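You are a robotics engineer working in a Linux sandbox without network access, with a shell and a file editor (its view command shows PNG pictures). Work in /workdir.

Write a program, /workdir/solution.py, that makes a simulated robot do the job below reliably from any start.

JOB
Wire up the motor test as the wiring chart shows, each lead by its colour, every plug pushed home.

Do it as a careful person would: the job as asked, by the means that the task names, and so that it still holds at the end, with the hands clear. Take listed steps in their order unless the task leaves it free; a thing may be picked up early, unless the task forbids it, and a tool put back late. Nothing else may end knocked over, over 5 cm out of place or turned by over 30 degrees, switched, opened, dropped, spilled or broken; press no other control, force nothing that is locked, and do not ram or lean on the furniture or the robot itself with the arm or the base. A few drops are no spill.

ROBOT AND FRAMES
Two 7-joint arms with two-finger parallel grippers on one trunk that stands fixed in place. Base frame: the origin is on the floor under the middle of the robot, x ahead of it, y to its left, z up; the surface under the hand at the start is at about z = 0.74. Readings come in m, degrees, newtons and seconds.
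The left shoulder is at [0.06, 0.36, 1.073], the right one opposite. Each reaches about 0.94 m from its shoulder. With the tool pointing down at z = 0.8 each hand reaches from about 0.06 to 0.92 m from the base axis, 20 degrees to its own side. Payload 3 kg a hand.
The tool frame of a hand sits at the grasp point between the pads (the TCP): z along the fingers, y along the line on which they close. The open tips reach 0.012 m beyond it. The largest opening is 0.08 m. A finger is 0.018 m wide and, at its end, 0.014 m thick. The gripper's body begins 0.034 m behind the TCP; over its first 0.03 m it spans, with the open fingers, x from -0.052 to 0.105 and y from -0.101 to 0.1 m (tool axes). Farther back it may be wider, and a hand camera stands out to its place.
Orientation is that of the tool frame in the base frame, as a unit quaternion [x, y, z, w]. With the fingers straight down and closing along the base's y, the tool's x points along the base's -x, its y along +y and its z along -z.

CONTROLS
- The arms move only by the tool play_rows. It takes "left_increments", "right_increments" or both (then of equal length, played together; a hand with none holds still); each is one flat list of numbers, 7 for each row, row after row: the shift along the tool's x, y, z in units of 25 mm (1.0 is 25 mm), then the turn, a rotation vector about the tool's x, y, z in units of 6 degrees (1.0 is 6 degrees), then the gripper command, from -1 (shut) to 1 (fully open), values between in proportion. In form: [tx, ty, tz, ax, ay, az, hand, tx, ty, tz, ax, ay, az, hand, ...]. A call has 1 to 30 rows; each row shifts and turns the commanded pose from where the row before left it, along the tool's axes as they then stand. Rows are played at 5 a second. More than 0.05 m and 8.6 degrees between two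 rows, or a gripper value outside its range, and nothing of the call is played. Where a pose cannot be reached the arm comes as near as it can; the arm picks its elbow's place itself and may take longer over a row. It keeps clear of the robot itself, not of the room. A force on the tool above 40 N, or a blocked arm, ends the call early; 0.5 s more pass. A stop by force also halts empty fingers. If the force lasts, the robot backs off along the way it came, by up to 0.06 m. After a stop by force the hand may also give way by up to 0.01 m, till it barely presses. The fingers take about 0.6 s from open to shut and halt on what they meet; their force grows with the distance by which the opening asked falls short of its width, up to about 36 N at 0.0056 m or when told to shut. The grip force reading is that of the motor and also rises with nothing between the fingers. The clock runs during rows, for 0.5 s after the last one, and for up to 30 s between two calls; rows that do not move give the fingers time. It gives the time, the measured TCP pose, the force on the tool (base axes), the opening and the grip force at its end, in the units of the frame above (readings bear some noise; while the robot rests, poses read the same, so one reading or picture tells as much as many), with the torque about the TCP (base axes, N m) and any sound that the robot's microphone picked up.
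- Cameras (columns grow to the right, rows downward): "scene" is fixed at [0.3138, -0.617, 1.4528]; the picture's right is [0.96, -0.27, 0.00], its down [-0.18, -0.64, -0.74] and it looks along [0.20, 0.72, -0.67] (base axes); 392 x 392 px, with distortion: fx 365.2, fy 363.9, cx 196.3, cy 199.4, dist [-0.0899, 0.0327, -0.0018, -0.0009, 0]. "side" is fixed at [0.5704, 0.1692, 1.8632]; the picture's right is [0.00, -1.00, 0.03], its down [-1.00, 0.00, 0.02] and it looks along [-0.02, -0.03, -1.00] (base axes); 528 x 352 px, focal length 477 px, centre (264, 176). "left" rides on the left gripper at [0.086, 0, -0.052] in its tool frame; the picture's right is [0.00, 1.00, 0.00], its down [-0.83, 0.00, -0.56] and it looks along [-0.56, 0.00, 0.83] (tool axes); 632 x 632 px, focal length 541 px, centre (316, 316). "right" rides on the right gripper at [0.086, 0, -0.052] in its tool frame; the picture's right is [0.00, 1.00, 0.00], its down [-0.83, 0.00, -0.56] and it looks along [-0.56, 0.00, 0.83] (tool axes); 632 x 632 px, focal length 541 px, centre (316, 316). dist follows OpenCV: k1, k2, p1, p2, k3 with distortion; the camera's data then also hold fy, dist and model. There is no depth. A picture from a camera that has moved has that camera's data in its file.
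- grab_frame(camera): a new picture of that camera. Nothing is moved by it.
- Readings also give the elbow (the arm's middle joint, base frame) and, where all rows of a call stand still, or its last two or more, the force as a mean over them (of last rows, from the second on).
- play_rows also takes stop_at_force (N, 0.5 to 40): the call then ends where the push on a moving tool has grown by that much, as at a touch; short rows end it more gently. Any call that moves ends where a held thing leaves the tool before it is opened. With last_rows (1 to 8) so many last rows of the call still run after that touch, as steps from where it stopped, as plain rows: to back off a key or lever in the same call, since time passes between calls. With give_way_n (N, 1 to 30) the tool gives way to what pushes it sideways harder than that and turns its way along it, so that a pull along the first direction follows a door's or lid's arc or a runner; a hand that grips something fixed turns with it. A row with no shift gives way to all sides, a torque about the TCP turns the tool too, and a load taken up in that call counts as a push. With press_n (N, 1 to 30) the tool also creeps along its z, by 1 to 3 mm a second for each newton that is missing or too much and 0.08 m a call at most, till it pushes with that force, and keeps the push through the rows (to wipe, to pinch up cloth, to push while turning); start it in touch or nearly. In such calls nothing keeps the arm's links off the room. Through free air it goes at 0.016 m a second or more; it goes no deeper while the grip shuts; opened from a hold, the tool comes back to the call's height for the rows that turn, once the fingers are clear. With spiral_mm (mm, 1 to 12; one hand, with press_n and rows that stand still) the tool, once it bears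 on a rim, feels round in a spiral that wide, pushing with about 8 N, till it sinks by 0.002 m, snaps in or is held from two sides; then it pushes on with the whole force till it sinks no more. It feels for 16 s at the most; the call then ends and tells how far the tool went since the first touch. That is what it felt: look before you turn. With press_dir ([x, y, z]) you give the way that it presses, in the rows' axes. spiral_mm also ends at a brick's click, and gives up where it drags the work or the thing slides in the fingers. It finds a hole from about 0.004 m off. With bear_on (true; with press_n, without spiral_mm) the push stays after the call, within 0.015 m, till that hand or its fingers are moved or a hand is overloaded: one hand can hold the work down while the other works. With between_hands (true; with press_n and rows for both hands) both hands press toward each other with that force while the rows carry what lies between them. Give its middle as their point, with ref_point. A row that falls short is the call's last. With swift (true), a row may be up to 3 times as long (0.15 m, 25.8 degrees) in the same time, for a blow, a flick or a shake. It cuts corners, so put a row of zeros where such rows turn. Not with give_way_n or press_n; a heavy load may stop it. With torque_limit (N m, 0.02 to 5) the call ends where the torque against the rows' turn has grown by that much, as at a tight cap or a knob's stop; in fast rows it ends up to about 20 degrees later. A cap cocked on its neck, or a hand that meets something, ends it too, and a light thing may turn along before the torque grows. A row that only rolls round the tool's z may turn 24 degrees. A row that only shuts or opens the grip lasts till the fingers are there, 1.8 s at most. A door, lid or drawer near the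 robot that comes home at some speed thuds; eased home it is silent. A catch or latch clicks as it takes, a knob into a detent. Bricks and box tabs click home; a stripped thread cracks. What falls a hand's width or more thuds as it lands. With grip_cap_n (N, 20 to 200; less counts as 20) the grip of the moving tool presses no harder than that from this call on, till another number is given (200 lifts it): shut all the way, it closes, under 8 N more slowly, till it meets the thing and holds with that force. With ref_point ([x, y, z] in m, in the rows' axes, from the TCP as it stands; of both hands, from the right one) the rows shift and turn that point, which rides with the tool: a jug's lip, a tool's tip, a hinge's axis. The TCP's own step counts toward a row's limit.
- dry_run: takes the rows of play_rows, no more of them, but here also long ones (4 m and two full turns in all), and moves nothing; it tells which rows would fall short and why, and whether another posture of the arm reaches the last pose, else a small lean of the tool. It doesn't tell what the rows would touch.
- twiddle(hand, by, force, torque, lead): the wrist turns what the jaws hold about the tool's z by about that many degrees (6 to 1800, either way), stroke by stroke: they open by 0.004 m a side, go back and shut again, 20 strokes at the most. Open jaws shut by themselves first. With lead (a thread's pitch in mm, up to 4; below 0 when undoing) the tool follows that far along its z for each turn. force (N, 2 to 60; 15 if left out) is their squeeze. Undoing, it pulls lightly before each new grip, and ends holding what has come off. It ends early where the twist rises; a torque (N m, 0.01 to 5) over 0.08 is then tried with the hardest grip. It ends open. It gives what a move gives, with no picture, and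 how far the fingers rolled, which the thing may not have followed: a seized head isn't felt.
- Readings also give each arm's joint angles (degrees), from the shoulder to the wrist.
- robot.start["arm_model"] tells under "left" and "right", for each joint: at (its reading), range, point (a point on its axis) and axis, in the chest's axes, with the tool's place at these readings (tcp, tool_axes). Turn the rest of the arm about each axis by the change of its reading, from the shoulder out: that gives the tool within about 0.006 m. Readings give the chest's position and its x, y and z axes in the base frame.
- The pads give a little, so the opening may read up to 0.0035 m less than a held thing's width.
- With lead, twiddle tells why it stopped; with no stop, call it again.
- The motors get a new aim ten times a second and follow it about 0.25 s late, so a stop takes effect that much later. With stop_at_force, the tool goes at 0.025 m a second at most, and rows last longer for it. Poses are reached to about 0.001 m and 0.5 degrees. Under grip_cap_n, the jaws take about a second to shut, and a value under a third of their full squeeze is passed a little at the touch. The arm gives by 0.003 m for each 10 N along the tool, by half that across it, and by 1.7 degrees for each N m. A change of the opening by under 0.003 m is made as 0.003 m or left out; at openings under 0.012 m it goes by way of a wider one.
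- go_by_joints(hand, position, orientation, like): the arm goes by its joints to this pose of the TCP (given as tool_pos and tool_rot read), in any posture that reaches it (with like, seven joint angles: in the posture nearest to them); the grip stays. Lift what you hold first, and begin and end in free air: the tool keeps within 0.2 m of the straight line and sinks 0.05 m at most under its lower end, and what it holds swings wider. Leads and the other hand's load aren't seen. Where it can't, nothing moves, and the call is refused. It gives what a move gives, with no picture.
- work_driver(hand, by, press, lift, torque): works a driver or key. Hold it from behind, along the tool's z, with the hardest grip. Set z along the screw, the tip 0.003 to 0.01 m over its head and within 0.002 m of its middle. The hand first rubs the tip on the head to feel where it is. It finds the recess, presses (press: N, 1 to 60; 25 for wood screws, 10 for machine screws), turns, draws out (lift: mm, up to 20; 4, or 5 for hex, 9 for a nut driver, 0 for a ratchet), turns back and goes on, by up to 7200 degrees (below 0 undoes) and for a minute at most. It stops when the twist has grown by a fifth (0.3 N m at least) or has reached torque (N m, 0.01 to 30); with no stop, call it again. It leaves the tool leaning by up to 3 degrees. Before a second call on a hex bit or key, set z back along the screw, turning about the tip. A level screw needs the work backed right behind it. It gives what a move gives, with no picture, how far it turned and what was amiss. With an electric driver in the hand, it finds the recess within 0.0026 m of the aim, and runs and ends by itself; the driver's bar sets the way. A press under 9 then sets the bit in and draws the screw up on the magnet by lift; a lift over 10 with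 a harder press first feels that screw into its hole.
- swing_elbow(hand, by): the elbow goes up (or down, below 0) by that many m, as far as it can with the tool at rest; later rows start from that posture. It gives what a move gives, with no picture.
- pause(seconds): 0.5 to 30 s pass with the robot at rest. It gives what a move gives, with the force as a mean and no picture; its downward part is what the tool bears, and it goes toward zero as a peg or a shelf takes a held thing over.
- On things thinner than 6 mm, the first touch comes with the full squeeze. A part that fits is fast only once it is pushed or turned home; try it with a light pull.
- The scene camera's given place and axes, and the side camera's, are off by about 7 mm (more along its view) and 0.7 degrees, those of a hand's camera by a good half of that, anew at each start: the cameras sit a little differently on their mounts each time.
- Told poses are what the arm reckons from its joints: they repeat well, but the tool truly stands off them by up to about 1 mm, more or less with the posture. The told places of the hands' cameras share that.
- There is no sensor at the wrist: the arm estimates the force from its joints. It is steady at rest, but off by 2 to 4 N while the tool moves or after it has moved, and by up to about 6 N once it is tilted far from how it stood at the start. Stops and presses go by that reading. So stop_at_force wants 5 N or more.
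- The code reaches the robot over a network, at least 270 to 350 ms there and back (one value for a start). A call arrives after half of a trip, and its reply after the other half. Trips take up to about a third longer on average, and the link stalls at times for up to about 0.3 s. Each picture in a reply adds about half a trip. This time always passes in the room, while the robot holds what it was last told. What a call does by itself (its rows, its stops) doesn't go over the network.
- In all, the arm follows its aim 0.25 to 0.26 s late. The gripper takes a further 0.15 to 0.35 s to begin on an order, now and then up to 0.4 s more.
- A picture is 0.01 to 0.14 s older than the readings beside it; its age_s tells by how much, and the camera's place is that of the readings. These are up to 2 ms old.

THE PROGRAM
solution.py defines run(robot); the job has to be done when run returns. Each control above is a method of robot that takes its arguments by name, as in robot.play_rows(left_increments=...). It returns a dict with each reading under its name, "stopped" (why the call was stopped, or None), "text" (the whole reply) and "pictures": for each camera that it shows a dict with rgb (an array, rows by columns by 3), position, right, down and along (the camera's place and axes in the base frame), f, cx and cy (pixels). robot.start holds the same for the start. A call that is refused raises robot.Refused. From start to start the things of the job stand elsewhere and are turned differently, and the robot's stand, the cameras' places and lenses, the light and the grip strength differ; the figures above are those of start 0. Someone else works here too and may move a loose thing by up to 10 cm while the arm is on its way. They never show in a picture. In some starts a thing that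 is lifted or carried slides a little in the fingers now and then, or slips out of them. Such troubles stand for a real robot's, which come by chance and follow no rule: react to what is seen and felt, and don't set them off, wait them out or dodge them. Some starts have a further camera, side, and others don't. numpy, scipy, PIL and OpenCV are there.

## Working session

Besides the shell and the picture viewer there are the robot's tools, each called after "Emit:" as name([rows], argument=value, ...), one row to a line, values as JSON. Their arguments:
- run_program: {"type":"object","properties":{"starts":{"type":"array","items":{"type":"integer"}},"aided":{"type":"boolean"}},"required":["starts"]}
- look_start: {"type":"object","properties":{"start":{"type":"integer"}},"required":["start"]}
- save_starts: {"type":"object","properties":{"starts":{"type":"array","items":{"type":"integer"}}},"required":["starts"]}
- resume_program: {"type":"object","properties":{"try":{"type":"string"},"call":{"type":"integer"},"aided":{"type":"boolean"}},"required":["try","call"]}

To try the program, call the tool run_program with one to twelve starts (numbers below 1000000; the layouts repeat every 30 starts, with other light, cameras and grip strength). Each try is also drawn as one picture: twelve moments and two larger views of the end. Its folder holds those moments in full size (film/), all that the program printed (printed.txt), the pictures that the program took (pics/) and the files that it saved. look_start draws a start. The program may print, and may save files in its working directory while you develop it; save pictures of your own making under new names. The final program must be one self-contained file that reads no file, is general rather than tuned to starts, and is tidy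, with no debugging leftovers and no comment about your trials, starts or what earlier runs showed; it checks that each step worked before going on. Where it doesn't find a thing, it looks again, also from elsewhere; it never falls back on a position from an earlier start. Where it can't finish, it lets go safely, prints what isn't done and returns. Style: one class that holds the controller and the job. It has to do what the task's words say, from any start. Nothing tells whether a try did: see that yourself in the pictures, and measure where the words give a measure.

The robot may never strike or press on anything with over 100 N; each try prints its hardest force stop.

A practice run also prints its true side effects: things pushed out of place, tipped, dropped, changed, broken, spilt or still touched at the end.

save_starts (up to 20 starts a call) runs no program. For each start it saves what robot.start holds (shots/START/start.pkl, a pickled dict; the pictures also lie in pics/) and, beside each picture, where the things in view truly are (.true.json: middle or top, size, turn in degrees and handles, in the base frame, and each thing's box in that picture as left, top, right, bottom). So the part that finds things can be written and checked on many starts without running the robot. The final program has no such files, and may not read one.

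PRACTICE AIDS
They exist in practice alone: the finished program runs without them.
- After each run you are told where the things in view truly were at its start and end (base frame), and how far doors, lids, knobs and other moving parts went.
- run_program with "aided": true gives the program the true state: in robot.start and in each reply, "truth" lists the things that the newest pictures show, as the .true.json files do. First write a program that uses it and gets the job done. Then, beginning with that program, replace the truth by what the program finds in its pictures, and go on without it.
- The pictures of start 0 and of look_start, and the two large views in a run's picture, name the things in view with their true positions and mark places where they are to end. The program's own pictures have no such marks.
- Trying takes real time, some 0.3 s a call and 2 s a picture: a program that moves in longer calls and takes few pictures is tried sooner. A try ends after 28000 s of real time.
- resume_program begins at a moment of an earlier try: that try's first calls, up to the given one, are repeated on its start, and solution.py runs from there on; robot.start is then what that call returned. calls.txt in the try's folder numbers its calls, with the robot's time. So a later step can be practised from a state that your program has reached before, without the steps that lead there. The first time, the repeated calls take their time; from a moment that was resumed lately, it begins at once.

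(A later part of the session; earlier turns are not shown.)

```bash
cd /workdir; sed -n 1,420p src/d_job.py
```

```text
    # ------------------------------------------------------------------ survey

    def photograph(self, targets):
        """Sends hands to viewpoints and takes a picture with each."""
        if any(self.twists(hand, target) for hand, target in targets.items()):
            self.clear_hands()
        self.move({hand: self.aloft(hand, target) for hand, target in targets.items()})
        return [self.snapshot(hand) for hand in targets]

    def survey(self):
        """Looks over the table and notes where the boxes, the leads and the loose plugs are."""
        shots = []
        for x, ys, tilt in ((0.62, (0.47, -0.36), 22), (0.68, (0.24, -0.1), 22), (0.53, (0.2, -0.14), 3),
                            (0.41, (0.4, -0.12), 22)):
            shots += self.photograph({hand: self.viewpoint(np.array([x, y, LYING]), 0.5, tilt=tilt)
                                      for hand, y in zip(SIDE, ys)})
        if not self.cameras:
            self.cameras = {hand: self.calibrate([s for s in shots if s.hand == hand]) for hand in SIDE}
        self.overview = [self.develop(shot) for shot in shots]
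        further = [(0.6, 0.17), (0.74, 0.3), (0.55, 0.33)]
        while not self.find_boxes(self.overview):
            if not further:
                raise Setback("the boxes were not found")
            x, y = further.pop(0)
            self.overview += map(self.develop, self.photograph(
                {hand: self.viewpoint(np.array([x, y - 0.34 * (hand == "right"), LYING]), 0.46, tilt=12)
                 for hand in SIDE}))
        self.map_table()
        if not self.chart:
            self.consult_chart()
        self.snags = {colour: self.find_snag(colour) for colour in LEADS if self.anchor(colour) is None}
        self.surveyed = True

    def consult_chart(self):
        foot = np.mean([self.socket(name) for name in BACK_ROW], 0) + [0.2, 0, 0.07]
        for hand, shift, distance in (("left", 0, 0.52), ("right", 0, 0.52), ("left", 0.06, 0.46),
                                      ("right", -0.06, 0.58)):
            self.visit(hand, self.viewpoint(foot + [0, shift, 0], distance, -12 * SIDE[hand], -12))
            self.chart = self.read_chart(self.look(hand), foot)
            note(self.chart)  #D
            if self.chart:
                return
        raise Setback("the wiring chart could not be read")

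    def occupied(self, plane):
        """The places of a level grid where all views that show them show something broad that is not wood."""
        seen, bare = np.zeros((2, *plane.shape[:2]), bool)
        for view in self.overview:
            where = pixels(view, plane)
            shown, tones = sample(view.free * self.off_solids(view), where) > 0.99, sample(view.tones, where)
            wooden = (np.linalg.norm(tones[..., :2] - WOOD, axis=2) < 0.045) & (tones[..., 2] > -0.5)
            cores = cv2.blur((shown & ~wooden).astype("f4"), (11, 11)) > 0.78
            seen |= shown
            bare |= shown & (cv2.dilate(cores.astype("u1"), np.ones((11, 11))) == 0)
        return seen & ~bare

    def map_table(self):
        """Notes where there is clutter or no table, what may be in a palm's way, and where each lead lies."""
        floor = lattice(np.arange(0.12, 0.92, 0.002), np.arange(-0.62, 0.72, 0.002), TABLE)
        low, *high = (self.occupied(floor + UP * height) for height in (0, 0.05, 0.07))
        tall = np.any(high, 0)
        self.clutter, self.tall = (floor[::3, ::3][mask[::3, ::3]] for mask in (low | tall, tall))
        self.cables = {colour: floor[~low & np.any(
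            [sample(self.share(view, colour) * view.free * self.off_solids(view), pixels(view, floor)) > 0.3
             for view in self.overview], 0)] for colour in LEADS}

    def find_snag(self, colour):
        """If a lead may run under boxes: their names, their side, and a place there from which to lift it."""
        for plug in self.sight_plugs(self.overview, colour, 0.3):
            cable, places = self.cables[colour], {}
            cable = cable[within((cable - plug.front) @ turned(bearing(plug.axis)), (-0.29, 0, -0.13, 0.13))]
            side = np.sign(plug.front[1] - np.mean([box.place[1] for box in self.boxes.values()]))
            for name, box in self.boxes.items():
                x0, x1, _, y1 = BOXES[name]["body"]
                local = (cable - box.place) @ turned(box.yaw) * [1, side, 1]
                if within(local, (x0 - 0.014, x1 + 0.014, 0, y1 + 0.014)).sum() > 3:
                    places[name] = self.on_box(box, (x0 + x1) / 2, side * (y1 + 0.06))
            if places:
                return Thing(boxes=set(places), side=side, place=max(places.values(), key=lambda p: p[0]))
        return None

    def under_stand(self, colour):
        """Whether the stand may be on this lead, and is still bare, so that a hand can raise it."""
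        return not self.home and bool(self.snags.get(colour)) and "stand" in self.snags[colour].boxes

    # ------------------------------------------------------------------ room for the hands

    def solids(self):
        """The boxes and the seated plugs as (origin, yaw, area, top)."""
        for name, box in self.boxes.items():
            for top, area in [(BOXES[name]["top"], BOXES[name]["body"])] + BOXES[name]["humps"]:
                yield box.place, box.yaw, area, top
        for name in self.home:
            place = self.socket(name)
            yield place, 0, (-0.007, 0.007, -0.007, 0.007), place[2] + 0.042

    def gap(self, points):
        """Distance from each point to the nearest solid, sideways or down."""
        least = np.full(points.shape[:-1], 1.0)
        for origin, yaw, (x0, x1, y0, y1), top in self.solids():
            x, y, _ = np.moveaxis((points - origin) @ turned(yaw), -1, 0)
            beside = np.hypot(np.maximum(np.maximum(x0 - x, x - x1), 0), np.maximum(np.maximum(y0 - y, y - y1), 0))
            least = np.minimum(least, np.where(beside > 0, np.maximum(beside, points[..., 2] - top),
                                               points[..., 2] - top))
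        return least

    @staticmethod
    def hand_points(place, attitude, opening):
        """Points on the underside of a hand: fingers first, then palm, bracket and camera."""
        fingers = [(x, side * (opening / 2 + y), z) for x in (-0.009, 0.009) for side in (-1, 1)
                   for y, z in ((0, 0.012), (0.013, 0.011), (0.018, -0.008), (0.026, -0.025))]
        palm = [(x, y, z) for y in np.linspace(-0.1, 0.1, 21)
                for x, z in ((-0.012, -0.034), (0.012, -0.034), (-0.024, -0.05), (0.024, -0.05))]
        rest = [(x, y, z) for y in (-0.016, 0, 0.016) for x, z in (
            (-0.052, -0.046), (-0.03, -0.046), (0.09, -0.048), (0.072, -0.06), (0.106, -0.072))]
        return place + np.array(fingers + palm + rest) @ tool_axes(attitude).T

    @staticmethod
    def nearest(points, others):
        """Distance from each point to the nearest of the others, as seen from above."""
        return cKDTree(others[:, :2]).query(points[..., :2])[0] if len(others) else np.ones(points.shape[:-1])

    def stretch(self, hand, name):
        return span(self.socket(name), self.shoulder(hand))

    def serves(self, hand, name):
        """Whether a hand reaches a socket upright, or is as near to it as the other one and can lean."""
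        return self.stretch(hand, name) < max(REACH, self.stretch(OTHER[hand], name) + 0.015)

    def slants(self, hand, name):
        """The best and the greatest slant of a plug for this socket; below zero, the hand leans and reaches farther."""
        most = np.clip(np.degrees((REACH + 0.005 - self.stretch(hand, name)) / WRIST), -14, 18)
        return min(most - 8, 0), most

    def plugging_yaw(self, hand, name, anchor):
        """The yaw in which a hand has room at a socket and lets the cable fall clear of the others.

        The cable leaves by the hand's back, which should face the robot and the lead's other end.
        """
        low, high = self.yaw_range(hand, self.socket(name))

        def cost(yaw):
            home = self.over(hand, self.socket(name), -PIN, yaw)
            room = self.gap(self.hand_points(home.place, home.attitude, 0.024)[16:]).min()
            wrist = home.place - WRIST * tool_axes(home.attitude)[:, 2]
            away = abs(wrap(yaw - bearing(anchor - home.place)))
            return (1e4 * (max(0.008 - room, 0) + max(span(wrist, self.shoulder(hand)) - REACH - 0.005, 0))
                    + 0.06 * abs(SIDE[hand] * yaw - 60) + 0.3 * abs(wrap(yaw - 180))
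                    + 0.4 * span(anchor, home.place) * away + 0.5 * max(away - 110, 0))

        return min(SIDE[hand] * np.arange(max(low + 15, -200), high - 5, 5), key=cost)

    @staticmethod
    def turning_place(hand, wish):
        """The place nearest to the wish in which both wrists can do their part in turning a plug."""
        x = np.clip(wish[0], 0.44, 0.55)
        return np.array([x, SIDE[hand] * np.clip(SIDE[hand] * wish[1], 0.4 - 0.62 * x, 0.28), TURNING_HEIGHT])

    def free_spot(self, hand, colour, anchor, sockets):
        """Open table within the cable's reach of the anchor, from where a hand can serve a socket.

        A plug that lands there may be dragged some way toward the anchor, and needs room there too.
        """
        spots = lattice(np.arange(0.3, 0.8, 0.02), np.arange(-0.42, 0.48, 0.02), LYING).reshape(-1, 3)
        lying = [points for other, points in self.cables.items() if other != colour]
        room = np.minimum(self.gap(spots * [1, 1, 0]), self.nearest(spots, self.clutter) + 0.005)
        apart = self.nearest(spots, np.concatenate(lying + [np.zeros((0, 3))]))
        ways = unit((anchor - spots) * [1, 1, 0])
        dragged = spots + 0.07 * ways
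        palms = dragged[:, None] + np.cross(ways, UP)[:, None] * np.linspace(-0.1, 0.1, 11)[:, None] + UP * 0.046
        cramped = np.maximum(0.05 - self.gap(dragged * [1, 1, 0]), 0) + 0.02 * (self.gap(palms).min(1) < 0)
        takers = [h for h in SIDE if any(self.serves(h, name) for name in sockets)]

        def strain(taker, spot):
            low, high = self.yaw_range(taker, spot)
            yaw = SIDE[taker] * self.wrist_yaw(taker, bearing(anchor - spot))
            return (150 * max(span(spot, self.shoulder(taker)) - 0.7, 0) + 0.2 * max(low + 25 - yaw, yaw + 25 - high, 0)
                    + 100 * max(-0.2 - SIDE[taker] * spot[1], 0))

        def cost(k):
            spot, length = spots[k], span(spots[k], anchor)
            turning = self.turning_place(hand, spot + 0.17 * ways[k])
            return (100 * max(0.11 - room[k], 0) + 200 * max(0.07 - room[k], 0) + 60 * max(0.06 - apart[k], 0)
                    + 100 * cramped[k] + 200 * max(length - 0.32, 0) + 5 * abs(length - 0.24)
                    + 50 * max(0.32 - spot[0], 0) + 200 * max(span(spot, turning) - 0.23, 0)
                    + min(25, *(strain(taker, spot) for taker in takers))
                    + sum(4 for used in self.used_spots[colour] if span(used, spot) < 0.05)
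                    + 200 * max(abs(span(spot, self.shoulder(hand)) - 0.49) - 0.15, 0))

        best = min(range(len(spots)), key=cost)
        note("spot", spots[best], "cost %.1f room %.3f apart %.3f anchor %.3f cramped %.3f" % (cost(best), room[best], apart[best], span(spots[best], anchor), cramped[best]))  #D
        return spots[best]

    # ------------------------------------------------------------------ picking up

    def open_sockets(self, colour):
        return [name for name in self.chart[colour] if name not in self.home]

    def anchor(self, colour):
        """Where the other end of a lead is: in its socket, or where it was laid."""
        seated = [name for name in self.chart[colour] if name in self.home]
        return self.socket(seated[0]) if seated else self.laid.get(colour)

    def sight_plugs(self, views, colour, least=0.4, grounds=(TABLE,)):
        """The loose plugs of a colour that the views show at least so clearly, each once."""
        plugs, kept = [], []
        for view, ground in product(views, grounds):
            if (colour, ground) not in view.plugs:
                view.plugs[colour, ground] = self.find_plugs(view, colour, ground)
            plugs += view.plugs[colour, ground]
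        for plug in sorted(plugs, key=lambda p: -p.score):
            if (plug.score > least and any(self.reaches(hand, plug.front) for hand in SIDE)
                    and all(span(self.middle(plug), self.middle(other)) > 0.02 for other in kept)):
                kept.append(plug)
        return kept[:len(self.open_sockets(colour))]

    @staticmethod
    def middle(plug):
        return plug.front - plug.axis * BARREL / 2

    def hindrances(self, plug):
        """Gives a function that rates what lies on or beside a plug where the pads take it, and where they land."""
        view, frame = plug.view, turned(bearing(plug.axis))
        others = np.max([self.share(view, colour) for colour in LEADS if colour != plug.colour], 0)
        anything = np.maximum(others, self.share(view, plug.colour))
        bulk = cv2.blur(anything, (round(0.009 * view.focal / np.linalg.norm(view.place - plug.front)),) * 2)

        def seen(image, xs, ys, shift, skew=0, lift=0.0):
            spots = lattice(np.arange(*xs, 0.002), np.arange(*ys, 0.002), lift) @ turned(skew).T + [shift, 0, 0]
            return np.array([sample(image, pixels(view, self.middle(plug) + side @ frame.T))
                             for side in (spots, 2 * np.array([shift, 0, lift]) - spots)])

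        def rate(slide, run_up, skew, opening):
            across = seen(others, (-0.01, 0.011), (-0.004, 0.005), slide, lift=0.004).mean()
            beside = seen(anything, (-0.01, 0.011), (0.009, opening / 2 + 0.015), slide).mean((1, 2)).max()
            length = 0.014 + 0.006 * (run_up > 0)
            under = seen(bulk, (-length, length), (opening / 2, opening / 2 + 0.019),
                         slide + run_up + 0.014 - length, skew).max()
            return 60 * max(across - 0.02, 0) + 3 * beside + 40 * max(under - 0.75, 0)

        return rate

    def grasps(self, plug):
        """Ways to take a plug, each with a cost.

        One that is not direct only serves to lay the plug elsewhere, and a crooked one to drag it away from a box.
        """
        sockets, snag, ways = self.open_sockets(plug.colour), self.snags.get(plug.colour), []
        stretches = {hand: min(self.stretch(hand, name) for name in sockets) for hand in SIDE}
        hindrance = self.hindrances(plug)
        low, tall = (points[np.abs(self.nearest(points, self.middle(plug)[None]) - 0.11) < width]
                     for points, width in ((self.clutter, 0.09), (self.tall, 0.075)))
        for slide, run_up, toll, skews in ((0, 0, 0, 7), (-0.004, 0, 0.8, 4), (0, 0.04, 3, 2), (0, 0.06, 4, 2),
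                                           (0, -0.045, 8, 2)):
            for skew in 12 * np.arange(-skews, skews + 1):
                opening, crooked = min(0.02 + 0.0003 * abs(skew) + 4e-6 * skew ** 2, 0.07), abs(skew) > 50
                basic = (toll + hindrance(slide, run_up, skew, opening) + 5 * (1 - plug.score) + (
                    20 if crooked else abs(skew) / 12 * (1 + 2 * bool(run_up)) + (skew / 30) ** 2))
                for hand, flip, roll in product(SIDE, (0, 180), (0,) if crooked else (0, -3, 3, -6, 6)):
                    attitude = np.array([self.wrist_yaw(hand, bearing(-plug.axis) + flip + skew), roll, 0])
                    place = self.middle(plug) + plug.axis * slide - tool_axes(attitude)[:, 2] * (BITE + 0.001 * crooked)
                    landing = place + run_up * plug.axis
                    if not all(self.reaches(hand, point, attitude[0]) for point in (place, landing)):
                        continue
                    points = np.array([self.hand_points(point, attitude, opening) for point in (place, landing)])
                    gaps = self.gap(points)
                    room = min(gaps[:, :16].min() - 0.001, gaps[:, 16:].min())
                    if room < -0.001:
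                        continue
                    direct = not (flip or snag) and any(self.serves(hand, name) for name in sockets)
                    near = np.clip(1.2 - self.nearest(points, tall).min(0) / 0.016, 0, 1)
                    brush = sum(part.max() for part in np.array_split(near, 6))
                    tried = [miss for miss in self.misses if span(miss.place, place) < 0.012]
                    cost = (basic + abs(roll) / 4 + 7 * (not direct) + 2 * bool(flip) + 1500 * max(0.004 - room, 0)
                            + 10 * bool(snag and snag.side != SIDE[hand]) + 2 * span(place, self.shoulder(hand))
                            + 100 * direct * max(stretches[hand] - max(0.73, min(stretches.values())), 0)
                            + 100 * max(-0.25 - SIDE[hand] * place[1], 0)
                            + brush * (30 if run_up else 10) + 5 * (self.nearest(points[:, :16], low).min() < 0.004)
                            + sum(1 + 5 * (miss.run_up == run_up) * (1 + (np.abs(miss.attitude - attitude).max() < 10))
                                  for miss in tried))
                    ways.append(Thing(hand=hand, plug=plug, place=place, attitude=attitude, opening=opening,
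                                      run_up=run_up, snag=snag, direct=direct, crooked=crooked, cost=cost))
        return ways

    def best_grasp(self, plugs):
        """The easiest grasp; of a lead that runs under a box, the outer plug is preferred."""
        snag = plugs and self.snags.get(plugs[0].colour)
        outer = max(plugs, key=lambda plug: snag.side * self.middle(plug)[1]) if snag else None
        return min((way for plug in plugs for way in self.grasps(plug)), default=None,
                   key=lambda way: way.cost - 12 * (way.plug is outer))

    def search(self, colour):
        """Looks over the table, first where the lead is expected, till a plug can be taken."""
        expected = self.laid.get(colour)
        spots = [(0.45, 0.22), (0.45, -0.12), (0.66, 0.42), (0.66, -0.32), (0.7, 0.05), (0.4, 0.5), (0.4, -0.4)]
        if expected is not None:
            spots = [expected[:2] + [0.04, 0]] + sorted(spots, key=lambda spot: span(spot, expected))
        views, sockets = [], self.open_sockets(colour)
        for spot in spots:
            hand = min(SIDE, key=lambda h: (SIDE[h] * spot[1] < -0.2, min(self.stretch(h, name) for name in sockets)))
            self.visit(hand, self.viewpoint(np.array([*spot, LYING]), 0.4, tilt=15))
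            views.append(self.look(hand))
            plugs = self.sight_plugs(views, colour)
            grasp = self.best_grasp(plugs)
            if grasp and (grasp.cost < 11 or len(plugs) == len(sockets)):
                return grasp
        grasp = grasp or self.best_grasp(self.sight_plugs(views, colour, 0.25, GROUNDS))
        if grasp is None:
            raise Setback(f"no {colour} plug could be found and taken")
        return grasp

    def approach(self, colour):
        """Brings a hand over a loose plug of this colour and gives the grasp, as seen from there."""
        seen = self.sight_plugs(self.overview, colour) if colour in self.cables else []
        grasp, lost = self.best_grasp(seen) or self.search(colour), None
        for _ in range(5):
            hand, aim = grasp.hand, grasp
            hover = goal(aim.place + UP * 0.1, (aim.attitude[0], 0, 0), aim.opening)
            if not self.visit(hand, hover):
                self.misses.append(aim)
                raise Setback(f"the hand did not get over the {colour} plug")
            view = self.look(hand)
            grasp = self.best_grasp(self.sight_plugs([view], colour) or [
                plug for plug in self.find_plugs(view, colour, aim.plug.ground)
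                if span(self.middle(plug), self.middle(aim.plug)) < 0.012])
            if grasp is None and lost and span(lost.place, aim.place) < 0.012:
                return aim
            if grasp is None:
                self.misses.append(aim)
                grasp, lost = self.search(colour), aim
            elif (grasp.hand == hand and span(grasp.place, hover.place) < 0.05
                  and abs(grasp.attitude[0] - hover.attitude[0]) < 50):
                return grasp
        raise Setback(f"the {colour} plug did not stay in sight")

    def creep(self, hand, target):
        """Moves gently to a goal; tells whether nothing was in the way."""
        for _ in range(2):
            self.move({hand: [goal(target.place, target.attitude, step=0.005)]}, stop_at_force=10)
            if np.linalg.norm(self.place(hand) - target.place) < 0.0025:
                return True
        return False

    def take(self, grasp):
        """Comes down round a plug and shuts; a run-up along the table first shoves aside what lies close."""
        hand, landing = grasp.hand, grasp.place + grasp.run_up * grasp.plug.axis
        height = 0.07 if self.nearest(landing, self.tall) < 0.14 else 0.035
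        self.must_move({hand: [goal(landing + UP * height, grasp.attitude, grasp.opening)]})
        if not self.creep(hand, goal(landing, grasp.attitude)) or (grasp.run_up and not self.creep(hand, grasp)):
            return False
        if grasp.crooked:
            self.drag(grasp)
        elif 0.008 < self.set_fingers(hand, 0) < 0.0128:
            return True
        self.set_fingers(hand, min(max(grasp.opening, self.width(hand) + 0.01), 0.08))
        return False

    def drag(self, grasp):
        """Catches a plug between the fingers anyhow and draws it toward open table."""
        points = self.hand_points(grasp.place, grasp.attitude, grasp.opening)

        def merit(way):
            end = grasp.place + 0.06 * way
            blocked = min(self.gap(points + length * way).min() for length in (0.01, 0.03, 0.06)) < 0
            return self.gap(end[None] * [1, 1, 0])[0] - blocked + min(self.nearest(end, self.clutter) - 0.13, 0)

        way = max((heading(angle) for angle in range(0, 360, 15)), key=merit)
        self.set_fingers(grasp.hand, 0.012)
        note("drag", way)  #D
        self.creep(grasp.hand, goal(grasp.place + 0.06 * way, grasp.attitude))

    def pick(self, colour):
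        """Lifts a loose plug of this colour off the table and gives the grasp."""
        grasp = self.approach(colour)
        hand = grasp.hand
        note("grasp", colour, hand, grasp.place, grasp.attitude.round(), "RUNUP" * bool(grasp.run_up), grasp.run_up, "cost %.1f score %.2f" % (grasp.cost, grasp.plug.score), self.middle(grasp.plug), round(bearing(grasp.plug.axis)), "TRUE", true_plugs(colour))  #D
        self.cables.pop(colour, None)
        if not self.take(grasp):
            self.misses.append(grasp)
            raise Setback(f"the fingers did not close on the {colour} plug alone")
        axes, way = self.axes(hand), np.sign(grasp.plug.axis @ self.axes(hand)[:, 0])
        middle = (self.middle(grasp.plug) - self.place(hand)) @ axes * [1, 0, 1]
        self.held[hand] = Thing(colour=colour, axis=np.array([way, 0, 0]), front=middle + [way * BARREL / 2, 0, 0])
        self.carry(hand, [goal(grasp.place + UP * 0.05, grasp.attitude, step=0.015)])
        if grasp.snag:
            self.draw_out(hand, grasp.snag)
        else:
            self.lift(hand)
        return grasp

    def hanging(self, hand, point, height, inset):
        """The goal in which a lead's other plug hangs this high, as near over a point as the arm allows."""
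        shoulder, z = self.shoulder(hand), TABLE + HANG + height
        reach = np.clip(span(point, shoulder) - inset, 0.28, 0.66 - 0.9 * max(z - 1.24, 0))
        place = shoulder + reach * heading(bearing(point - shoulder))
        return goal([*place[:2], z], (20 * SIDE[hand], 0, 0), step=0.035)

    def lift(self, hand):
        """Lifts a plug: with a slack cable if the other one is seated, else till the lead hangs free."""
        colour, spot = self.held[hand].colour, self.place(hand)
        loose = len(self.open_sockets(colour)) == 2
        if not loose:
            way = self.anchor(colour) - spot
            spot = spot + unit(way) * max(span(way, (0, 0)) - 0.24, 0)
        self.carry(hand, [goal([*spot[:2], 0.97], (self.attitude(hand)[0], 0, 0), step=0.02)])
        self.untwist(hand)
        if loose:
            self.carry(hand, [self.hanging(hand, spot, 0, 0), self.hanging(hand, spot, 0.11, 0.05)])

    def draw_out(self, hand, snag):
        """Takes a plug round to the side of the box that its cable runs under, and lifts it there.

        Pulled level, the cable would drag the box by a foot. From the side a low box only rocks till
        the cable has slipped past; the stand could tip over, so the other hand holds it up.
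        """
        helper, attitude = OTHER[hand], (self.attitude(hand)[0], 0, 0)
        path = [self.place(hand)] + [point for point in np.linspace(self.place(hand), snag.place, 8)
                                     if self.reaches(hand, point, attitude[0])]
        height = next(z for z in np.arange(0.85, 1, 0.01) if all(
            self.gap(self.hand_points([*point[:2], z], attitude, 0.012)).min() > 0.012 for point in path))
```

```bash
cd /workdir; sed -n 421,840p src/d_job.py; cat src/z_dev.py
```

```text
        note("outward", snag.boxes, len(path), path[-1], height)  #D
        self.surveyed = False
        self.carry(hand, [goal([*point[:2], height], attitude, step=0.02) for point in (path[0], path[-1])])
        if not self.under_stand(self.held[hand].colour) or snag.side != SIDE[hand]:
            return self.lift(hand)
        rest = self.raise_stand(helper, snag.side)
        try:
            self.lift(hand)
        finally:
            if rest and self.width(helper) > 0.03:
                self.move({helper: [rest]})
            self.set_fingers(helper, 0.07)
            self.send(helper, self.parking(helper))

    def raise_stand(self, hand, side):
        """Takes the motor beside its saddle and raises that end of the stand; gives the goal that lowers it."""
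        stand = self.boxes["stand"]
        attitude = (stand.yaw + 90 * side, 0, -25)
        for along, height in ((0.024, 0.031), (0.028, 0.033), (0.021, 0.034)):
            grip = self.on_box(stand, 0.005, 0.006 + along * side) + UP * height
            if not (self.send(hand, goal(grip + UP * 0.045, attitude, 0.07)) and self.creep(hand, goal(grip, attitude))):
                break
            if (0.036 < self.set_fingers(hand, 0) < 0.046
                    and self.move({hand: [goal(grip + UP * 0.022, attitude, step=0.006)]})):
                return goal(grip - UP * 0.002, attitude, step=0.006)
            self.set_fingers(hand, 0.07)
        return None

    def carry(self, hand, goals, others=None):
        """Moves a held plug and makes sure that it came along."""
        arrived = self.move({hand: goals, **(others or {})})
        if self.width(hand) < 0.007:
            raise Setback(f"the {self.held.pop(hand).colour} plug slipped out of the fingers")
        if not arrived:
            raise Setback("an arm did not get where it was sent")

    def lay_out(self, hand, socket, later):
        """Lands the free plug of a hanging lead on open table near the first socket."""
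        colour = self.held[hand].colour
        spot = self.laid[colour] = self.free_spot(hand, colour, socket, later)
        if self.snags.pop(colour, None):
            self.sight_held(hand)
        inset = 0.05 * self.held[hand].axis[0]
        self.carry(hand, [self.hanging(hand, spot, 0.11, inset), self.hanging(hand, spot, 0.01, inset)])
        return self.turning_place(hand, spot + 0.17 * heading(bearing(socket - spot)))

    def put_down(self, hand):
        """Lays the held plug on open table, its back toward the lead's other end, and lets it go."""
        held = self.held[hand]
        anchor = self.anchor(held.colour)
        anchor = self.place(hand) if anchor is None else anchor
        spot = self.free_spot(hand, held.colour, anchor, self.open_sockets(held.colour))
        low, high = self.yaw_range(hand, spot)
        yaw = self.wrist_yaw(hand, bearing(anchor - spot) + 180 * (held.axis[0] < -0.5))
        yaw = SIDE[hand] * np.clip(SIDE[hand] * yaw, low + 10, high - 10)
        depth = max(0.012, *(held.front[2] + held.axis[2] * length + radius
                             for length, radius in ((PIN, 0.002), (0, RADIUS), (-0.042, 0.004))))
        self.visit(hand, goal([*spot[:2], TABLE + depth + 0.04], (yaw, 0, 0)))
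        self.creep(hand, goal([*spot[:2], TABLE + depth + 0.002], (yaw, 0, 0)))
        del self.held[hand]
        self.laid[held.colour] = spot
        self.used_spots[held.colour].append(spot)
        self.set_fingers(hand, 0.026)
        self.rise(hand, 0.87)

    # ------------------------------------------------------------------ turning a plug in the hand

    def held_plug(self, hand):
        held, axes = self.held[hand], self.axes(hand)
        return Thing(colour=held.colour, front=self.place(hand) + axes @ held.front, axis=axes @ held.axis)

    def slant(self, hand):
        """The angle from the fingers to the held plug, counted toward the camera."""
        return bearing(self.held[hand].axis[::-2])

    def sits_well(self, hand, name):
        """Whether the held plug points as this socket needs it, and stands out as far as it should."""
        held, (best, most) = self.held[hand], self.slants(hand, name)
        return (best - 18 < self.slant(hand) < most and abs(held.front[2] - PROUD) < 0.007
                and abs(self.middle(held)[0]) < 0.006)

    @staticmethod
    def grip(slant):
        """Where, in the tool's axes, the face is of a barrel that is well held at this slant."""
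        return (PROUD - BARREL / 2) * UP + BARREL / 2 * heading(slant)[[1, 2, 0]]

    def refit(self, view, plug, leeway):
        """Corrects the place of a plug that is between a hand's fingers, if its face shows clearly."""
        side = view.tool_axes[:, 1]
        fit = self.fit_plug(view, plug, np.column_stack([plug.axis, side, np.cross(plug.axis, side)]), leeway)
        best = fit if fit.face > 0.45 else plug  #D
        note("held", "score %.2f sides %.2f face %.2f" % (getattr(plug, "score", 0), fit.sides, fit.face), "front", ((best.front - view.tool) @ view.tool_axes * 1000).round(1), "slant %.1f" % np.degrees(np.arctan2(*(best.axis @ view.tool_axes)[::2])), "TRUE", [((np.array(c) - view.tool) @ view.tool_axes * 1000).round(1).tolist() + [y, t] for c, y, t in true_plugs(plug.colour) if span(c, view.tool) < 0.05 and abs(c[2] - view.tool[2]) < 0.04])  #D
        return fit if fit.face > 0.45 else plug

    def sight_held(self, hand):
        """Looks how the held plug sits between the pads by now; gives the view."""
        view, plug = self.look(hand), self.held_plug(hand)
        found = self.find_held(view, plug, range(-100, 101, 5))
        self.note_held(hand, self.refit(view, found if found.score > 1.3 else plug, (1, 1, 1, 0.1, 0.3)))
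        return view

    def note_held(self, hand, plug):
        axes = self.axes(hand)
        self.held[hand] = Thing(colour=plug.colour, front=(plug.front - self.place(hand)) @ axes,
                                axis=unit(plug.axis @ axes * [1, 0, 1]))

    def turn_plug(self, hand, where, new_slant):
        """Has the other hand hold the pin while this one takes the barrel at a new slant."""
        helper, yaw, clearance = OTHER[hand], 90 * SIDE[hand], 0.0046
        aim = 125 + min(new_slant, 0) / 2

        def pointing(plug):
            return bearing([-plug.axis[2], plug.axis[1] * -SIDE[hand]]) % 360

        def at_pin(plug, back):
            attitude = (yaw, 0, pointing(plug) - 200)
            return goal(plug.front + plug.axis * clearance - tool_axes(attitude)[:, 2] * (0.012 + back), attitude,
                        0.026, 0.045 if back else 0.02)

        wanted = Thing(front=where, axis=tool_axes((yaw, 0, aim))[:, 2])
        for _ in range(4):
            slant = self.slant(hand)
            if not -40 < slant < 108:
                raise Setback(f"the {self.held[hand].colour} plug lay the wrong way in the fingers")
            attitude = (yaw, 0, np.clip(aim - slant, 25, 132))
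            self.carry(hand, [goal(where - tool_axes(attitude) @ self.held[hand].front, attitude, step=0.03)],
                       {helper: [at_pin(wanted, 0.2)]})
            self.sight_held(hand)
            plug = self.held_plug(hand)
            if abs(self.slant(hand) - slant) < 10:
                self.must_move({helper: [at_pin(plug, 0.03), at_pin(plug, 0)]})
                width = self.set_fingers(helper, 0)
                if 0.0012 < width < 0.0045:
                    break
                clearance += 0.0013 if width > 0.0045 else -0.001
                self.set_fingers(helper, 0.026)
                self.move({helper: [at_pin(plug, 0.12)]})
        else:
            raise Setback(f"the pin of the {plug.colour} plug was missed")
        try:
            self.set_fingers(hand, 0.03)
            attitude, grip = (yaw, 0, pointing(plug) - new_slant), self.grip(new_slant)
            self.must_move({hand: [goal(plug.front - tool_axes(attitude) @ grip, attitude)]})
            plug = self.refit(self.look(hand), plug, (2, 1.5, 1.5, 0.2, 2))
            self.note_held(hand, plug)
            if np.abs(self.held[hand].front - grip).max() > 0.0015:
                self.must_move({hand: [goal(plug.front - tool_axes(attitude) @ grip, attitude)]})
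                self.note_held(hand, plug)
        finally:
            width = self.set_fingers(hand, 0)
            self.set_fingers(helper, 0.026)
            self.move({helper: [at_pin(plug, 0.06)]})
        if not 0.009 < width < 0.0128:
            raise Setback(f"the {plug.colour} plug was not taken over")
        self.carry(hand, [goal(self.place(hand), (yaw / 2, 0, 0))], {helper: [self.parking(helper)]})

    # ------------------------------------------------------------------ plugging in

    def tip_in_hand(self, hand):
        """The tip of the held pin in the tool's axes; pictures show it too far along the line of sight."""
        held = self.held[hand]
        return held.front + held.axis * PIN + self.tip_error[hand] * np.array([0.7, 0, -1])

    def tip(self, hand):
        return self.place(hand) + self.axes(hand) @ self.tip_in_hand(hand)

    def over(self, hand, hole, height, yaw, step=0.045):
        """The goal in which the held plug stands upright with its tip this high over the hole."""
        attitude = (yaw, 0, -self.slant(hand))
        return goal(hole + UP * height - tool_axes(attitude) @ self.tip_in_hand(hand), attitude, step=step)

    def sight_socket(self, hand, name, yaw, lift):
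        """Looks at a socket from above, or from beside where it glares; gives its hole and the view."""
        hole = self.socket(name)
        for shift in ((0, 0, 0), (0, 0.04, 0), (0, -0.04, 0), (0.04, 0, 0.02)):
            self.carry(hand, lift + [self.over(hand, hole + turned(yaw) @ shift, 0.065, yaw, 0.03)])
            view, lift = self.sight_held(hand), []
            found, clearness = self.find_ring(view, hole, 0.016)
            note("ring", ((found - hole) * 1000).round(1), "%.2f" % clearness)  #D
            if not self.sits_well(hand, name):
                raise Slid(f"the {self.held[hand].colour} plug slid in the fingers")
            if clearness > (0.07 if span(found, hole) < (0.006 if name in self.doubted else 0.0025) else 0.14):
                self.boxes[name.split()[0]].place += found - hole
                self.surveyed = self.surveyed and span(found, hole) < 0.008
                return found, view
        self.doubted.add(name)
        self.surveyed = False
        raise Setback(f"the socket {name} was not where it had been")

    def line_up(self, hand, name, yaw):
        """Clears a socket of cables and brings the pin close over it; gives the place of its hole."""
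        high, lift = self.over(hand, self.socket(name), 0.97 - PROUD - PIN - self.socket(name)[2], yaw), []
        if self.twists(hand, high):
            self.swing_to(hand, high)
        for length in (0.014, 0.02, 0.026, None):
            hole, view = self.sight_socket(hand, name, yaw, lift)
            way = self.cable_over(view, hole, self.laid)
            if way is None or length is None:
                break
            lift = self.sweep(hand, hole, yaw, way, length)
        self.carry(hand, [self.over(hand, hole, 0.04, yaw, 0.03), self.over(hand, hole, 0.014, yaw, 0.02)])
        closer, clearness = self.find_ring(self.sight_held(hand), hole, 0.004)
        note("ring", ((closer - hole) * 1000).round(1), "%.2f" % clearness)  #D
        if not self.sits_well(hand, name):
            raise Slid(f"the {self.held[hand].colour} plug slid in the fingers")
        return closer if clearness > 0.08 else hole

    def sweep(self, hand, hole, yaw, way, length):
        """Pushes a cable off a socket with the held plug's pin; gives the goals that lift it again."""
        def room(way):
            end = self.over(hand, hole + way * length, 0, yaw)
            return self.gap(self.hand_points(end.place, end.attitude, 0.012)).min()

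        way = way if room(way) > min(0.002, room(-way)) else -way
        start, end = hole - way * 0.011, hole + way * length
        note("sweep", way, length, room(way))  #D
        self.carry(hand, [self.over(hand, start, 0.04, yaw, 0.03), self.over(hand, start, 0.012, yaw, 0.02)])
        self.move({hand: [self.over(hand, start, 0.0005, yaw, 0.004), self.over(hand, end, 0.0005, yaw, 0.004)]},
                  stop_at_force=8)
        return [self.over(hand, end - way * 0.003, 0.01, yaw, 0.005), self.over(hand, end, 0.04, yaw, 0.03)]

    def insert(self, hand, name):
        """Presses the held plug into a socket and lets go of it there."""
        colour = self.held[hand].colour
        yaw = self.plugging_yaw(hand, name, self.anchor(colour))
        note("insert", name, hand, "yaw", yaw)  #D
        hole = self.line_up(hand, name, yaw)
        for mouth in self.feel_for(hand, hole, yaw):
            snapped, stayed = self.press(hand, 26)
            if snapped and stayed:
                self.tip_error[hand] += 0.4 * np.clip(hole[2] - PIN - self.tip(hand)[2], -0.002, 0.002)
                break
            if snapped or self.tip(hand)[2] < mouth[2] - 0.0065:
                if not self.ease_home(hand, mouth, (yaw, 0, -self.slants(hand, name)[0]), snapped):
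                    self.stuck.add(name)
                break
        else:
            raise Slid(f"the {colour} plug did not find the socket {name}")
        note("home", name, name not in self.stuck, ((self.tip(hand) - hole) @ tool_axes((yaw, 0, 0)) * 1000).round(1), "tip_error %.1f" % (1000 * self.tip_error[hand]))  #D
        self.home[name] = colour
        del self.held[hand]
        self.set_fingers(hand, 0.024)
        self.move({hand: [goal(self.place(hand) + UP * 0.03, self.attitude(hand), step=0.015),
                          goal([*self.place(hand)[:2], 0.99], self.attitude(hand))]})

    def feel_for(self, hand, hole, yaw):
        """Pecks round a hole with the pin; yields the place of its mouth whenever the pin sinks in.

        The picture tells the tip's place only along a slanting line of sight, so the height of a
        touch beside the hole also tells how far beside it was.
        """
        sight = self.axes(hand) @ (self.tip_in_hand(hand) - CAMERA_PLACE)
        slant = sight * [1, 1, 0] / -sight[2]
        ahead = unit(slant)
        aside = np.cross(UP, ahead)
        touches = []
        for forth, side in ((0, 0), (0, 0), (1.3, 0), (-1.3, 0), (0, 1.4), (0, -1.4), (2.6, 0), (-2.6, 0),
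                            (1.3, 1.4), (-1.3, -1.4), (1.3, -1.4), (-1.3, 1.4)):
            late = min(touches, default=0)
            mouth = hole + (forth * ahead + side * aside) / 1000 + 0.7 * late * slant - UP * late
            for _ in range(2):
                self.carry(hand, [self.over(hand, mouth, 0.003, yaw, 0.005)])
                if span(self.tip(hand), mouth) < 0.0006:
                    break
            stroke = (mouth - UP * 0.0055 - self.tip(hand)) @ self.axes(hand)
            start = self.tip(hand)  #D
            depth = 0
            for stroke in (stroke, 0.003 * unit(stroke), 0.003 * unit(stroke)):
                ran = self.play({hand: [self.row(hand, stroke / 2)] * 2}, 1)
                before, depth = depth, mouth[2] - self.tip(hand)[2]
                note("peck", (forth, side), "start", ((start - mouth) * 1000).round(1), "end", ((self.tip(hand) - mouth) * 1000).round(1), "depth %.1f" % ((depth + late) * 1000), "F", self.force(hand))  #D
                if not (ran and max(0.0018, before + 0.0005) < depth < 0.0047):
                    break
            if ran and depth >= 0.0047:
                yield mouth
            touches.append(min(depth + late, 0.002))
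            self.play({hand: [self.row(hand, 0.013 * UP @ self.axes(hand))]})
            if min(touches) < -0.005:
                return

    def press(self, hand, push):
        """Pushes the held plug down and eases off; tells whether it snapped, and whether it stayed down.

        Under load the arm gives way outward, which would cock the plug, so the push leans inward.
        """
        outward = heading(bearing(self.place(hand) - self.shoulder(hand)))
        way = (unit(-UP - 0.22 * outward) @ self.axes(hand)).tolist()
        ran = self.play({hand: [self.row(hand)] * 8}, press_n=push, press_dir=way)
        snapped, deepest = "snap" in str(self.state.get("heard")), self.place(hand)[2]
        note("press", push, snapped, self.tip(hand), "F", self.force(hand), "w", self.width(hand))  #D
        self.play({hand: [self.row(hand)] * 4}, press_n=4, press_dir=way)
        note("rise %.2f" % (1000 * (self.place(hand)[2] - deepest)), "SPRANG" * bool(self.place(hand)[2] >= deepest + 0.0003), self.state.get("heard"))  #D
        return snapped, not ran or self.place(hand)[2] < deepest + 0.0003

    def ease_home(self, hand, mouth, attitude, snapped):
        """Lets a plug that binds in its socket right itself, takes it anew and presses again."""
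        for _ in range(3):
            standing = Thing(colour=self.held[hand].colour, axis=-UP,
                             front=np.append(mouth[:2], self.held_plug(hand).front[2]))
            self.set_fingers(hand, 0.018)
            standing = self.refit(self.look(hand), standing, (2, 1.5, 1, 2, 2))
            self.move({hand: [goal(standing.front - tool_axes(attitude) @ self.grip(-attitude[2]), attitude)]})
            if self.set_fingers(hand, 0) < 0.007:
                raise Setback(f"the {standing.colour} plug fell out of its socket")
            self.note_held(hand, standing)
            heard, stayed = self.press(hand, 30)
            snapped = snapped or heard
            if snapped and stayed:
                return True
        return False

    # ------------------------------------------------------------------ the job

    def wire(self, colour):
        """Brings one loose plug of this colour into a socket, or to where it is easier to take."""
        sockets, grasp = self.open_sockets(colour), self.pick(colour)
        hand = grasp.hand
        name = min(sockets, key=lambda n: (not self.serves(hand, n), n in BACK_ROW, self.stretch(hand, n)))
        if len(sockets) == 2:
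            where = self.lay_out(hand, self.socket(name), [n for n in sockets if n != name or not grasp.direct])
        else:
            where = self.turning_place(hand, self.anchor(colour) + [-0.15, -0.04 * SIDE[hand], 0])
        if not grasp.direct:
            return self.put_down(hand)
        for _ in range(3):
            if not self.sits_well(hand, name):
                self.turn_plug(hand, where, self.slants(hand, name)[0])
            try:
                return self.insert(hand, name)
            except Setback as setback:
                note("SLID", setback)  #D
                trouble = setback
            if hand not in self.held:
                raise trouble
            self.untwist(hand)
            if not isinstance(trouble, Slid):
                break
        # Let go upright, a plug may stay hanging on a pad by its cable.
        self.surveyed = False
        self.turn_plug(hand, where, 90)
        raise trouble

    def recover(self):
        """Lays down what is held and lifts the hands."""
        for hand in SIDE:
            if hand in self.held and self.width(hand) < 0.007:
                del self.held[hand]
            if hand not in self.held:
                self.opening[hand] = max(self.opening[hand], 0.024)
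            self.rise(hand, 0.95)
        for hand in list(self.held):
            self.put_down(hand)

    def next_lead(self, vain):
        """Chooses the next lead; a troublesome one waits.

        One that is under the stand is freed first. Then come the front sockets, as cables fall toward the robot.
        """
        leads = [colour for colour in LEADS if self.open_sockets(colour) and vain[colour] < 12]
        return min(leads, default=None, key=lambda colour: (
            vain[colour] // 6, len(self.open_sockets(colour)), not self.under_stand(colour),
            sum(name in BACK_ROW for name in self.chart[colour]), span(*map(self.socket, self.chart[colour]))))

    def check_seated(self):
        """Looks at every seated plug, and takes those that are gone off the list."""
        self.survey()
        note("seated", {name: round(max(self.stands_at(view, self.socket(name), c) for view in self.overview), 2) for name, c in self.home.items()})  #D
        gone = [name for name, colour in self.home.items()
                if all(self.stands_at(view, self.socket(name), colour) < 0.45 for view in self.overview)]
        for name in gone:
            del self.home[name]
            self.stuck.discard(name)
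        return not gone

    def work(self):
        """Wires lead after lead; after setbacks it takes a new look at the table."""
        vain, setbacks = dict.fromkeys([None, *LEADS], 0), 0
        while vain[None] < 5:
            colour, seated = None, len(self.home)
            try:
                self.recover()
                if not self.surveyed:
                    self.survey()
                colour = self.next_lead(vain)
                if setbacks >= DEV_SETBACKS or self.state["clock"] > 1900:  #D
                    self.check_seated()  #D
                    break  #D
                if colour:
                    note("=====", colour, self.open_sockets(colour))  #D
                    self.wire(colour)
                elif self.check_seated():
                    break
            except (Setback, ValueError) as setback:
                note("SETBACK", setback, "" if isinstance(setback, Setback) else __import__("traceback").format_exc())  #D
                setbacks += 1
                self.surveyed = self.surveyed and setbacks % 3 > 0
            vain[colour] += len(self.home) <= seated
        self.finish()

    def finish(self):
        """Lets go, takes the hands clear and says how far the job got."""
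        for step in (self.recover, self.clear_hands):
            try:
                step()
            except (Setback, ValueError) as setback:
                print(f"While clearing up: {setback}.")
        undone = ([f"no {colour} plug in {name}" for colour in self.chart for name in self.open_sockets(colour)]
                  + [f"the plug in {name} may not be home" for name in sorted(self.stuck)])
        if not self.chart:
            undone = ["nothing is wired, as the boxes or the chart could not be made out"]
        print("Not done: " + "; ".join(undone) + "." if undone else "All plugs are home as the chart shows.")
import os, pickle, time, builtins  #D
np.set_printoptions(precision=4, suppress=True, linewidth=250)  #D
_LOG = open("log.txt", "a") if "/runs/" in os.getcwd() else None  #D
_TAPE = [None]  #D
def note(*a):  #D
    t = _TAPE[0]  #D
    s = " ".join(str(x) for x in a).replace("array", "").replace("np.float64", "").replace("np.float32", "")  #D
    builtins.print(("%3d %4.0f " % (t.n, t.clock) if t else "") + s, file=_LOG, flush=True)  #D
class Tape:  #D
    def __init__(s, robot, replay=None, upto=0):  #D
        s.r, s.n, s.clock, s.upto, s.truth = robot, 0, 0, upto, None  #D
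        s.Refused = robot.Refused if robot else KeyError  #D
        s.old = []  #D
        if replay:  #D
            f = open(replay + "/tape.pkl", "rb")  #D
            try:  #D
                while len(s.old) <= upto: s.old.append(pickle.load(f))  #D
            except EOFError: pass  #D
        s.out = open("tape.pkl", "wb") if robot else None  #D
        s.start = s.keep("start", {}, None if replay else robot.start)  #D
        _TAPE[0] = s  #D
    def keep(s, name, kw, reply):  #D
        if reply is None:  #D
            name0, kw, packed = s.old[s.n]  #D
            assert name0 == name, (s.n, name0, name)  #D
            reply = packed if isinstance(packed, str) else dict(packed, pictures={k: dict(p, rgb=cv2.imdecode(p["rgb"], 1)) for k, p in packed.get("pictures", {}).items()})  #D
        else:  #D
            packed = reply if isinstance(reply, str) else dict(reply, pictures={k: dict(p, rgb=cv2.imencode(".png", p["rgb"])[1]) for k, p in (reply.get("pictures") or {}).items()})  #D
        if s.out: pickle.dump((name, kw, packed), s.out); s.out.flush()  #D
        if isinstance(reply, str): raise s.Refused(reply)  #D
        s.clock = reply.get("clock", s.clock) or s.clock; s.truth = reply.get("truth", s.truth)  #D
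        return reply  #D
    def __getattr__(s, name):  #D
        def call(**kw):  #D
            s.n += 1  #D
            if s.n <= s.upto and s.n < len(s.old): return s.keep(name, kw, None)  #D
            if s.r is None: raise SystemExit("end of tape")  #D
            try: reply = getattr(s.r, name)(**kw)  #D
            except s.Refused as e: reply = str(e)  #D
            return s.keep(name, kw, reply)  #D
        return call  #D
def true_plugs(colour):  #D
    t = _TAPE[0]  #D
    return [(x["centre"], x["yaw"] - 90, x["tilt"]) for x in (t and t.truth or []) if x["name"] == colour + " plug"]  #D
DEV_SETBACKS = 8  #D
```

```bash
cd /workdir; sed -n '/^ 46 /,/^ 55 /p' runs/035_start36/log.txt | cut -c1-260; cat dev/x4.py; cat build.py
```

```text
 46  114 XBEFORE purple 84 right []
 47  117    move right [ 0.424  -0.1776  0.7912] [-54.   0.   0.] err [0.1 0.5 0.1] F [0.8 1.5 0.9] w 0.0701 q [ 11  15  12 153 -15  12  91]
 48  119    move right [ 0.424  -0.1776  0.7562] [-54.   0.   0.] err [0.5 0.4 0.2] F [1.  1.3 0.5] w 0.0701 q [ 17  22   6 151 -16   7  92]
 49  121 STOP stopped in row 1 (right hand): the force on the tool passed its limit at 40 N (the readings are from after the stop); the commanded pose is now the measured one
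 49  121    fingers right 0.012 0.027 42.9
 49  121 drag [-0.2588 -0.9659  0.    ]
 50  124 STOP stopped in row 9 (right hand): the force on the tool changed by as much as was asked; the commanded pose now lies on the row's line, as far along as the tool got
 50  124    move right [ 0.4085 -0.2355  0.7562] [-54.   0.   0.] err [ 7.9 28.7  4.6] F [-0.6  0.6  4.6] w 0.0127 q [ 15  20   5 155 -17   5  89]
 51  125 STOP stopped in row 3 (right hand): the force on the tool changed by as much as was asked; the commanded pose now lies on the row's line, as far along as the tool got
 51  125    move right [ 0.4085 -0.2355  0.7562] [-54.   0.   0.] err [ 7.8 26.6  7.4] F [-0.3  2.2  4.5] w 0.0125 q [ 13  19   6 155 -16   5  88]
 52  127    fingers right 0.07 0.0699 0.2
 53  129    move right [ 0.416  -0.2088  0.86  ] [-53.   0.   0.] err [-0.3  0.2 -0.6] F [-0.8  0.9  1.1] w 0.0699 q [  5  -1  19 159   2  22  75]
 55  130 XAFTER []

def run(robot):
    w = Wiring(Tape(robot)); w.survey(); k = int(os.getcwd().split("start")[1]); orig = w.grasps
    for i, colour in enumerate(("yellow", "red", "purple", "blue")):
        want = (60, 72, 84, 72)[(i + k) % 4]
        def grasps(plug):
            return [g for g in orig(plug) if abs(abs((g.attitude[0] - bearing(g.plug.axis) + 90) % 180 - 90) - want) < 2]
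        w.grasps = grasps
        try:
            g = w.approach(colour); note("XBEFORE", colour, want, g.hand, true_plugs(colour))
            w.take(g); w.rise(g.hand, 0.86); w.look(g.hand); w.play({g.hand: [w.row(g.hand)]}); note("XAFTER", true_plugs(colour))
            w.recover()
        except Setback as s:
            note("XSETBACK", s)
import sys,glob,re
mode=sys.argv[1] if len(sys.argv)>1 else 'dev'
src=''.join(open(f).read() for f in sorted(glob.glob('/workdir/src/*.py')))
if mode=='final':
    src=''.join(l for l in src.splitlines(True) if not l.rstrip().endswith('#D')).rstrip()+'\n\n\ndef run(robot):\n    Wiring(robot).work()\n'
else:
    rep='%r, %d'%('/workdir/runs/'+sys.argv[2],int(sys.argv[3])) if len(sys.argv)>3 else 'None'
    src+='\ndef run(robot):\n    try: Wiring(Tape(robot, %s)).%s()\n    except Exception:\n        import traceback; note(traceback.format_exc()); raise\n'%(rep,'survey' if mode=='survey' else 'work')
open('/workdir/dev/sol.py','w').write(src)
if mode!='lib': open('/workdir/solution.py','w').write(src)
compile(src,'s','exec'); print(len(src.splitlines()),'lines')
```

```bash
cd /workdir/dev; cat pk.py; grep -n "" ../runs/035_start36/log.txt | sed -n '/^[0-9]*: 4[0-6] /p' | cut -c1-200; python3 pk.py ../v/a.png 2 500 035_start36:46,54
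```

```text
from h import *
# usage: pk.py out cols size run:n,n run:n
out,cols,size=sys.argv[1],int(sys.argv[2]),int(sys.argv[3]); ims=[]
for a in sys.argv[4:]:
    run,ns=a.split(':'); 
    for s in shots(run,[int(x) for x in ns.split(',')]):
        im=cv2.resize(s.rgb.astype('u1')[...,::-1].copy(),(size,size),interpolation=cv2.INTER_AREA)
        cv2.putText(im,'%s %d %s'%(run,s.n,s.hand[0]),(5,16),0,0.5,(0,255,255),1); ims.append(im)
while len(ims)%cols: ims.append(ims[0]*0)
cv2.imwrite(out,np.vstack([np.hstack(ims[i:i+cols]) for i in range(0,len(ims),cols)]))
45: 40  102 XAFTER [([0.54, 0.559, 0.746], -222.0, 90), ([0.553, 0.453, 0.746], -217.0, 90)]
46: 41  103    move left [0.5431 0.543  0.95  ] [-81.   0.   0.] err [-0.5  0.2 -0.9] F [-1.5 -1.  -0.3] w 0.0623 q [ -24    4    3  133   -1   43 -101]
47: 42  105    move left [0.5426 0.5432 0.97  ] [-81.   0.   0.] err [0.1 0.2 0.6] F [-1.4 -2.1 -0.7] w 0.0623 q [ -24    2    3  132    0   46 -101]
48: 43  107    swing left [0.42 0.48 1.1 ] [-90.   0.   0.] [ -18  -31   -1  145   -1   66 -108] None
49: 44  112    swing right [ 0.4246 -0.1772  0.97  ] [-54.   0.   0.] [ 10 -16  17 152   6  44  76] None
50: 45  114    move right [ 0.4246 -0.1772  0.8562] [-54.   0.   0.] err [-0.1  0.8  0. ] F [ 0.7  1.9 -0.5] w 0.0701 q [  8   3  18 155  -2  23  82]
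51: 46  114 XBEFORE purple 84 right []
```

View /workdir/v/a.png

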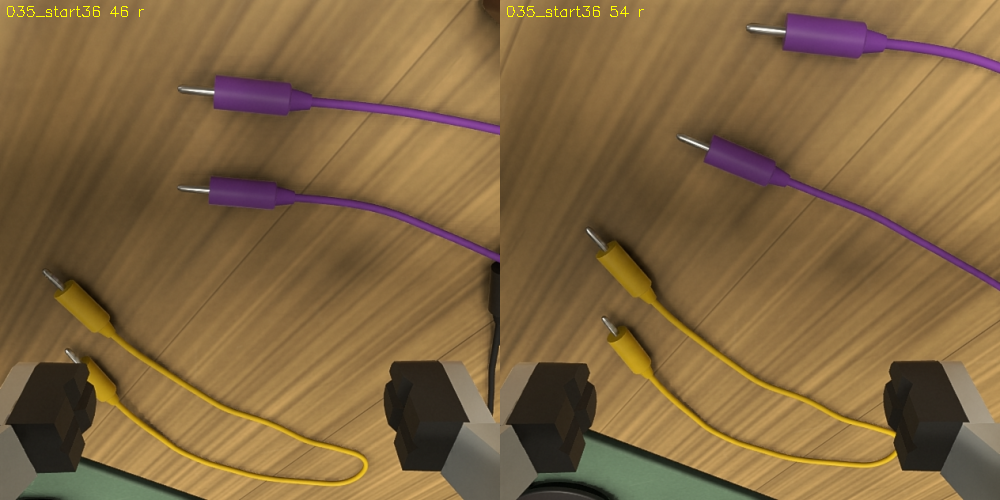

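```bash
cd /workdir; python3 - <<'E'
p='src/d_job.py'; s=open(p).read()
old="20 if crooked else abs(skew) / 12"
assert s.count(old)==1
s=s.replace(old,"8 + abs(skew) / 5 if crooked else abs(skew) / 12")
open(p,'w').write(s)
E
python3 build.py dev; tail -8 solution.py
```

```text
1724 lines
    t = _TAPE[0]  #D
    return [(x["centre"], x["yaw"] - 90, x["tilt"]) for x in (t and t.truth or []) if x["name"] == colour + " plug"]  #D
DEV_SETBACKS = 8  #D

def run(robot):
    try: Wiring(Tape(robot, None)).work()
    except Exception:
        import traceback; note(traceback.format_exc()); raise
```

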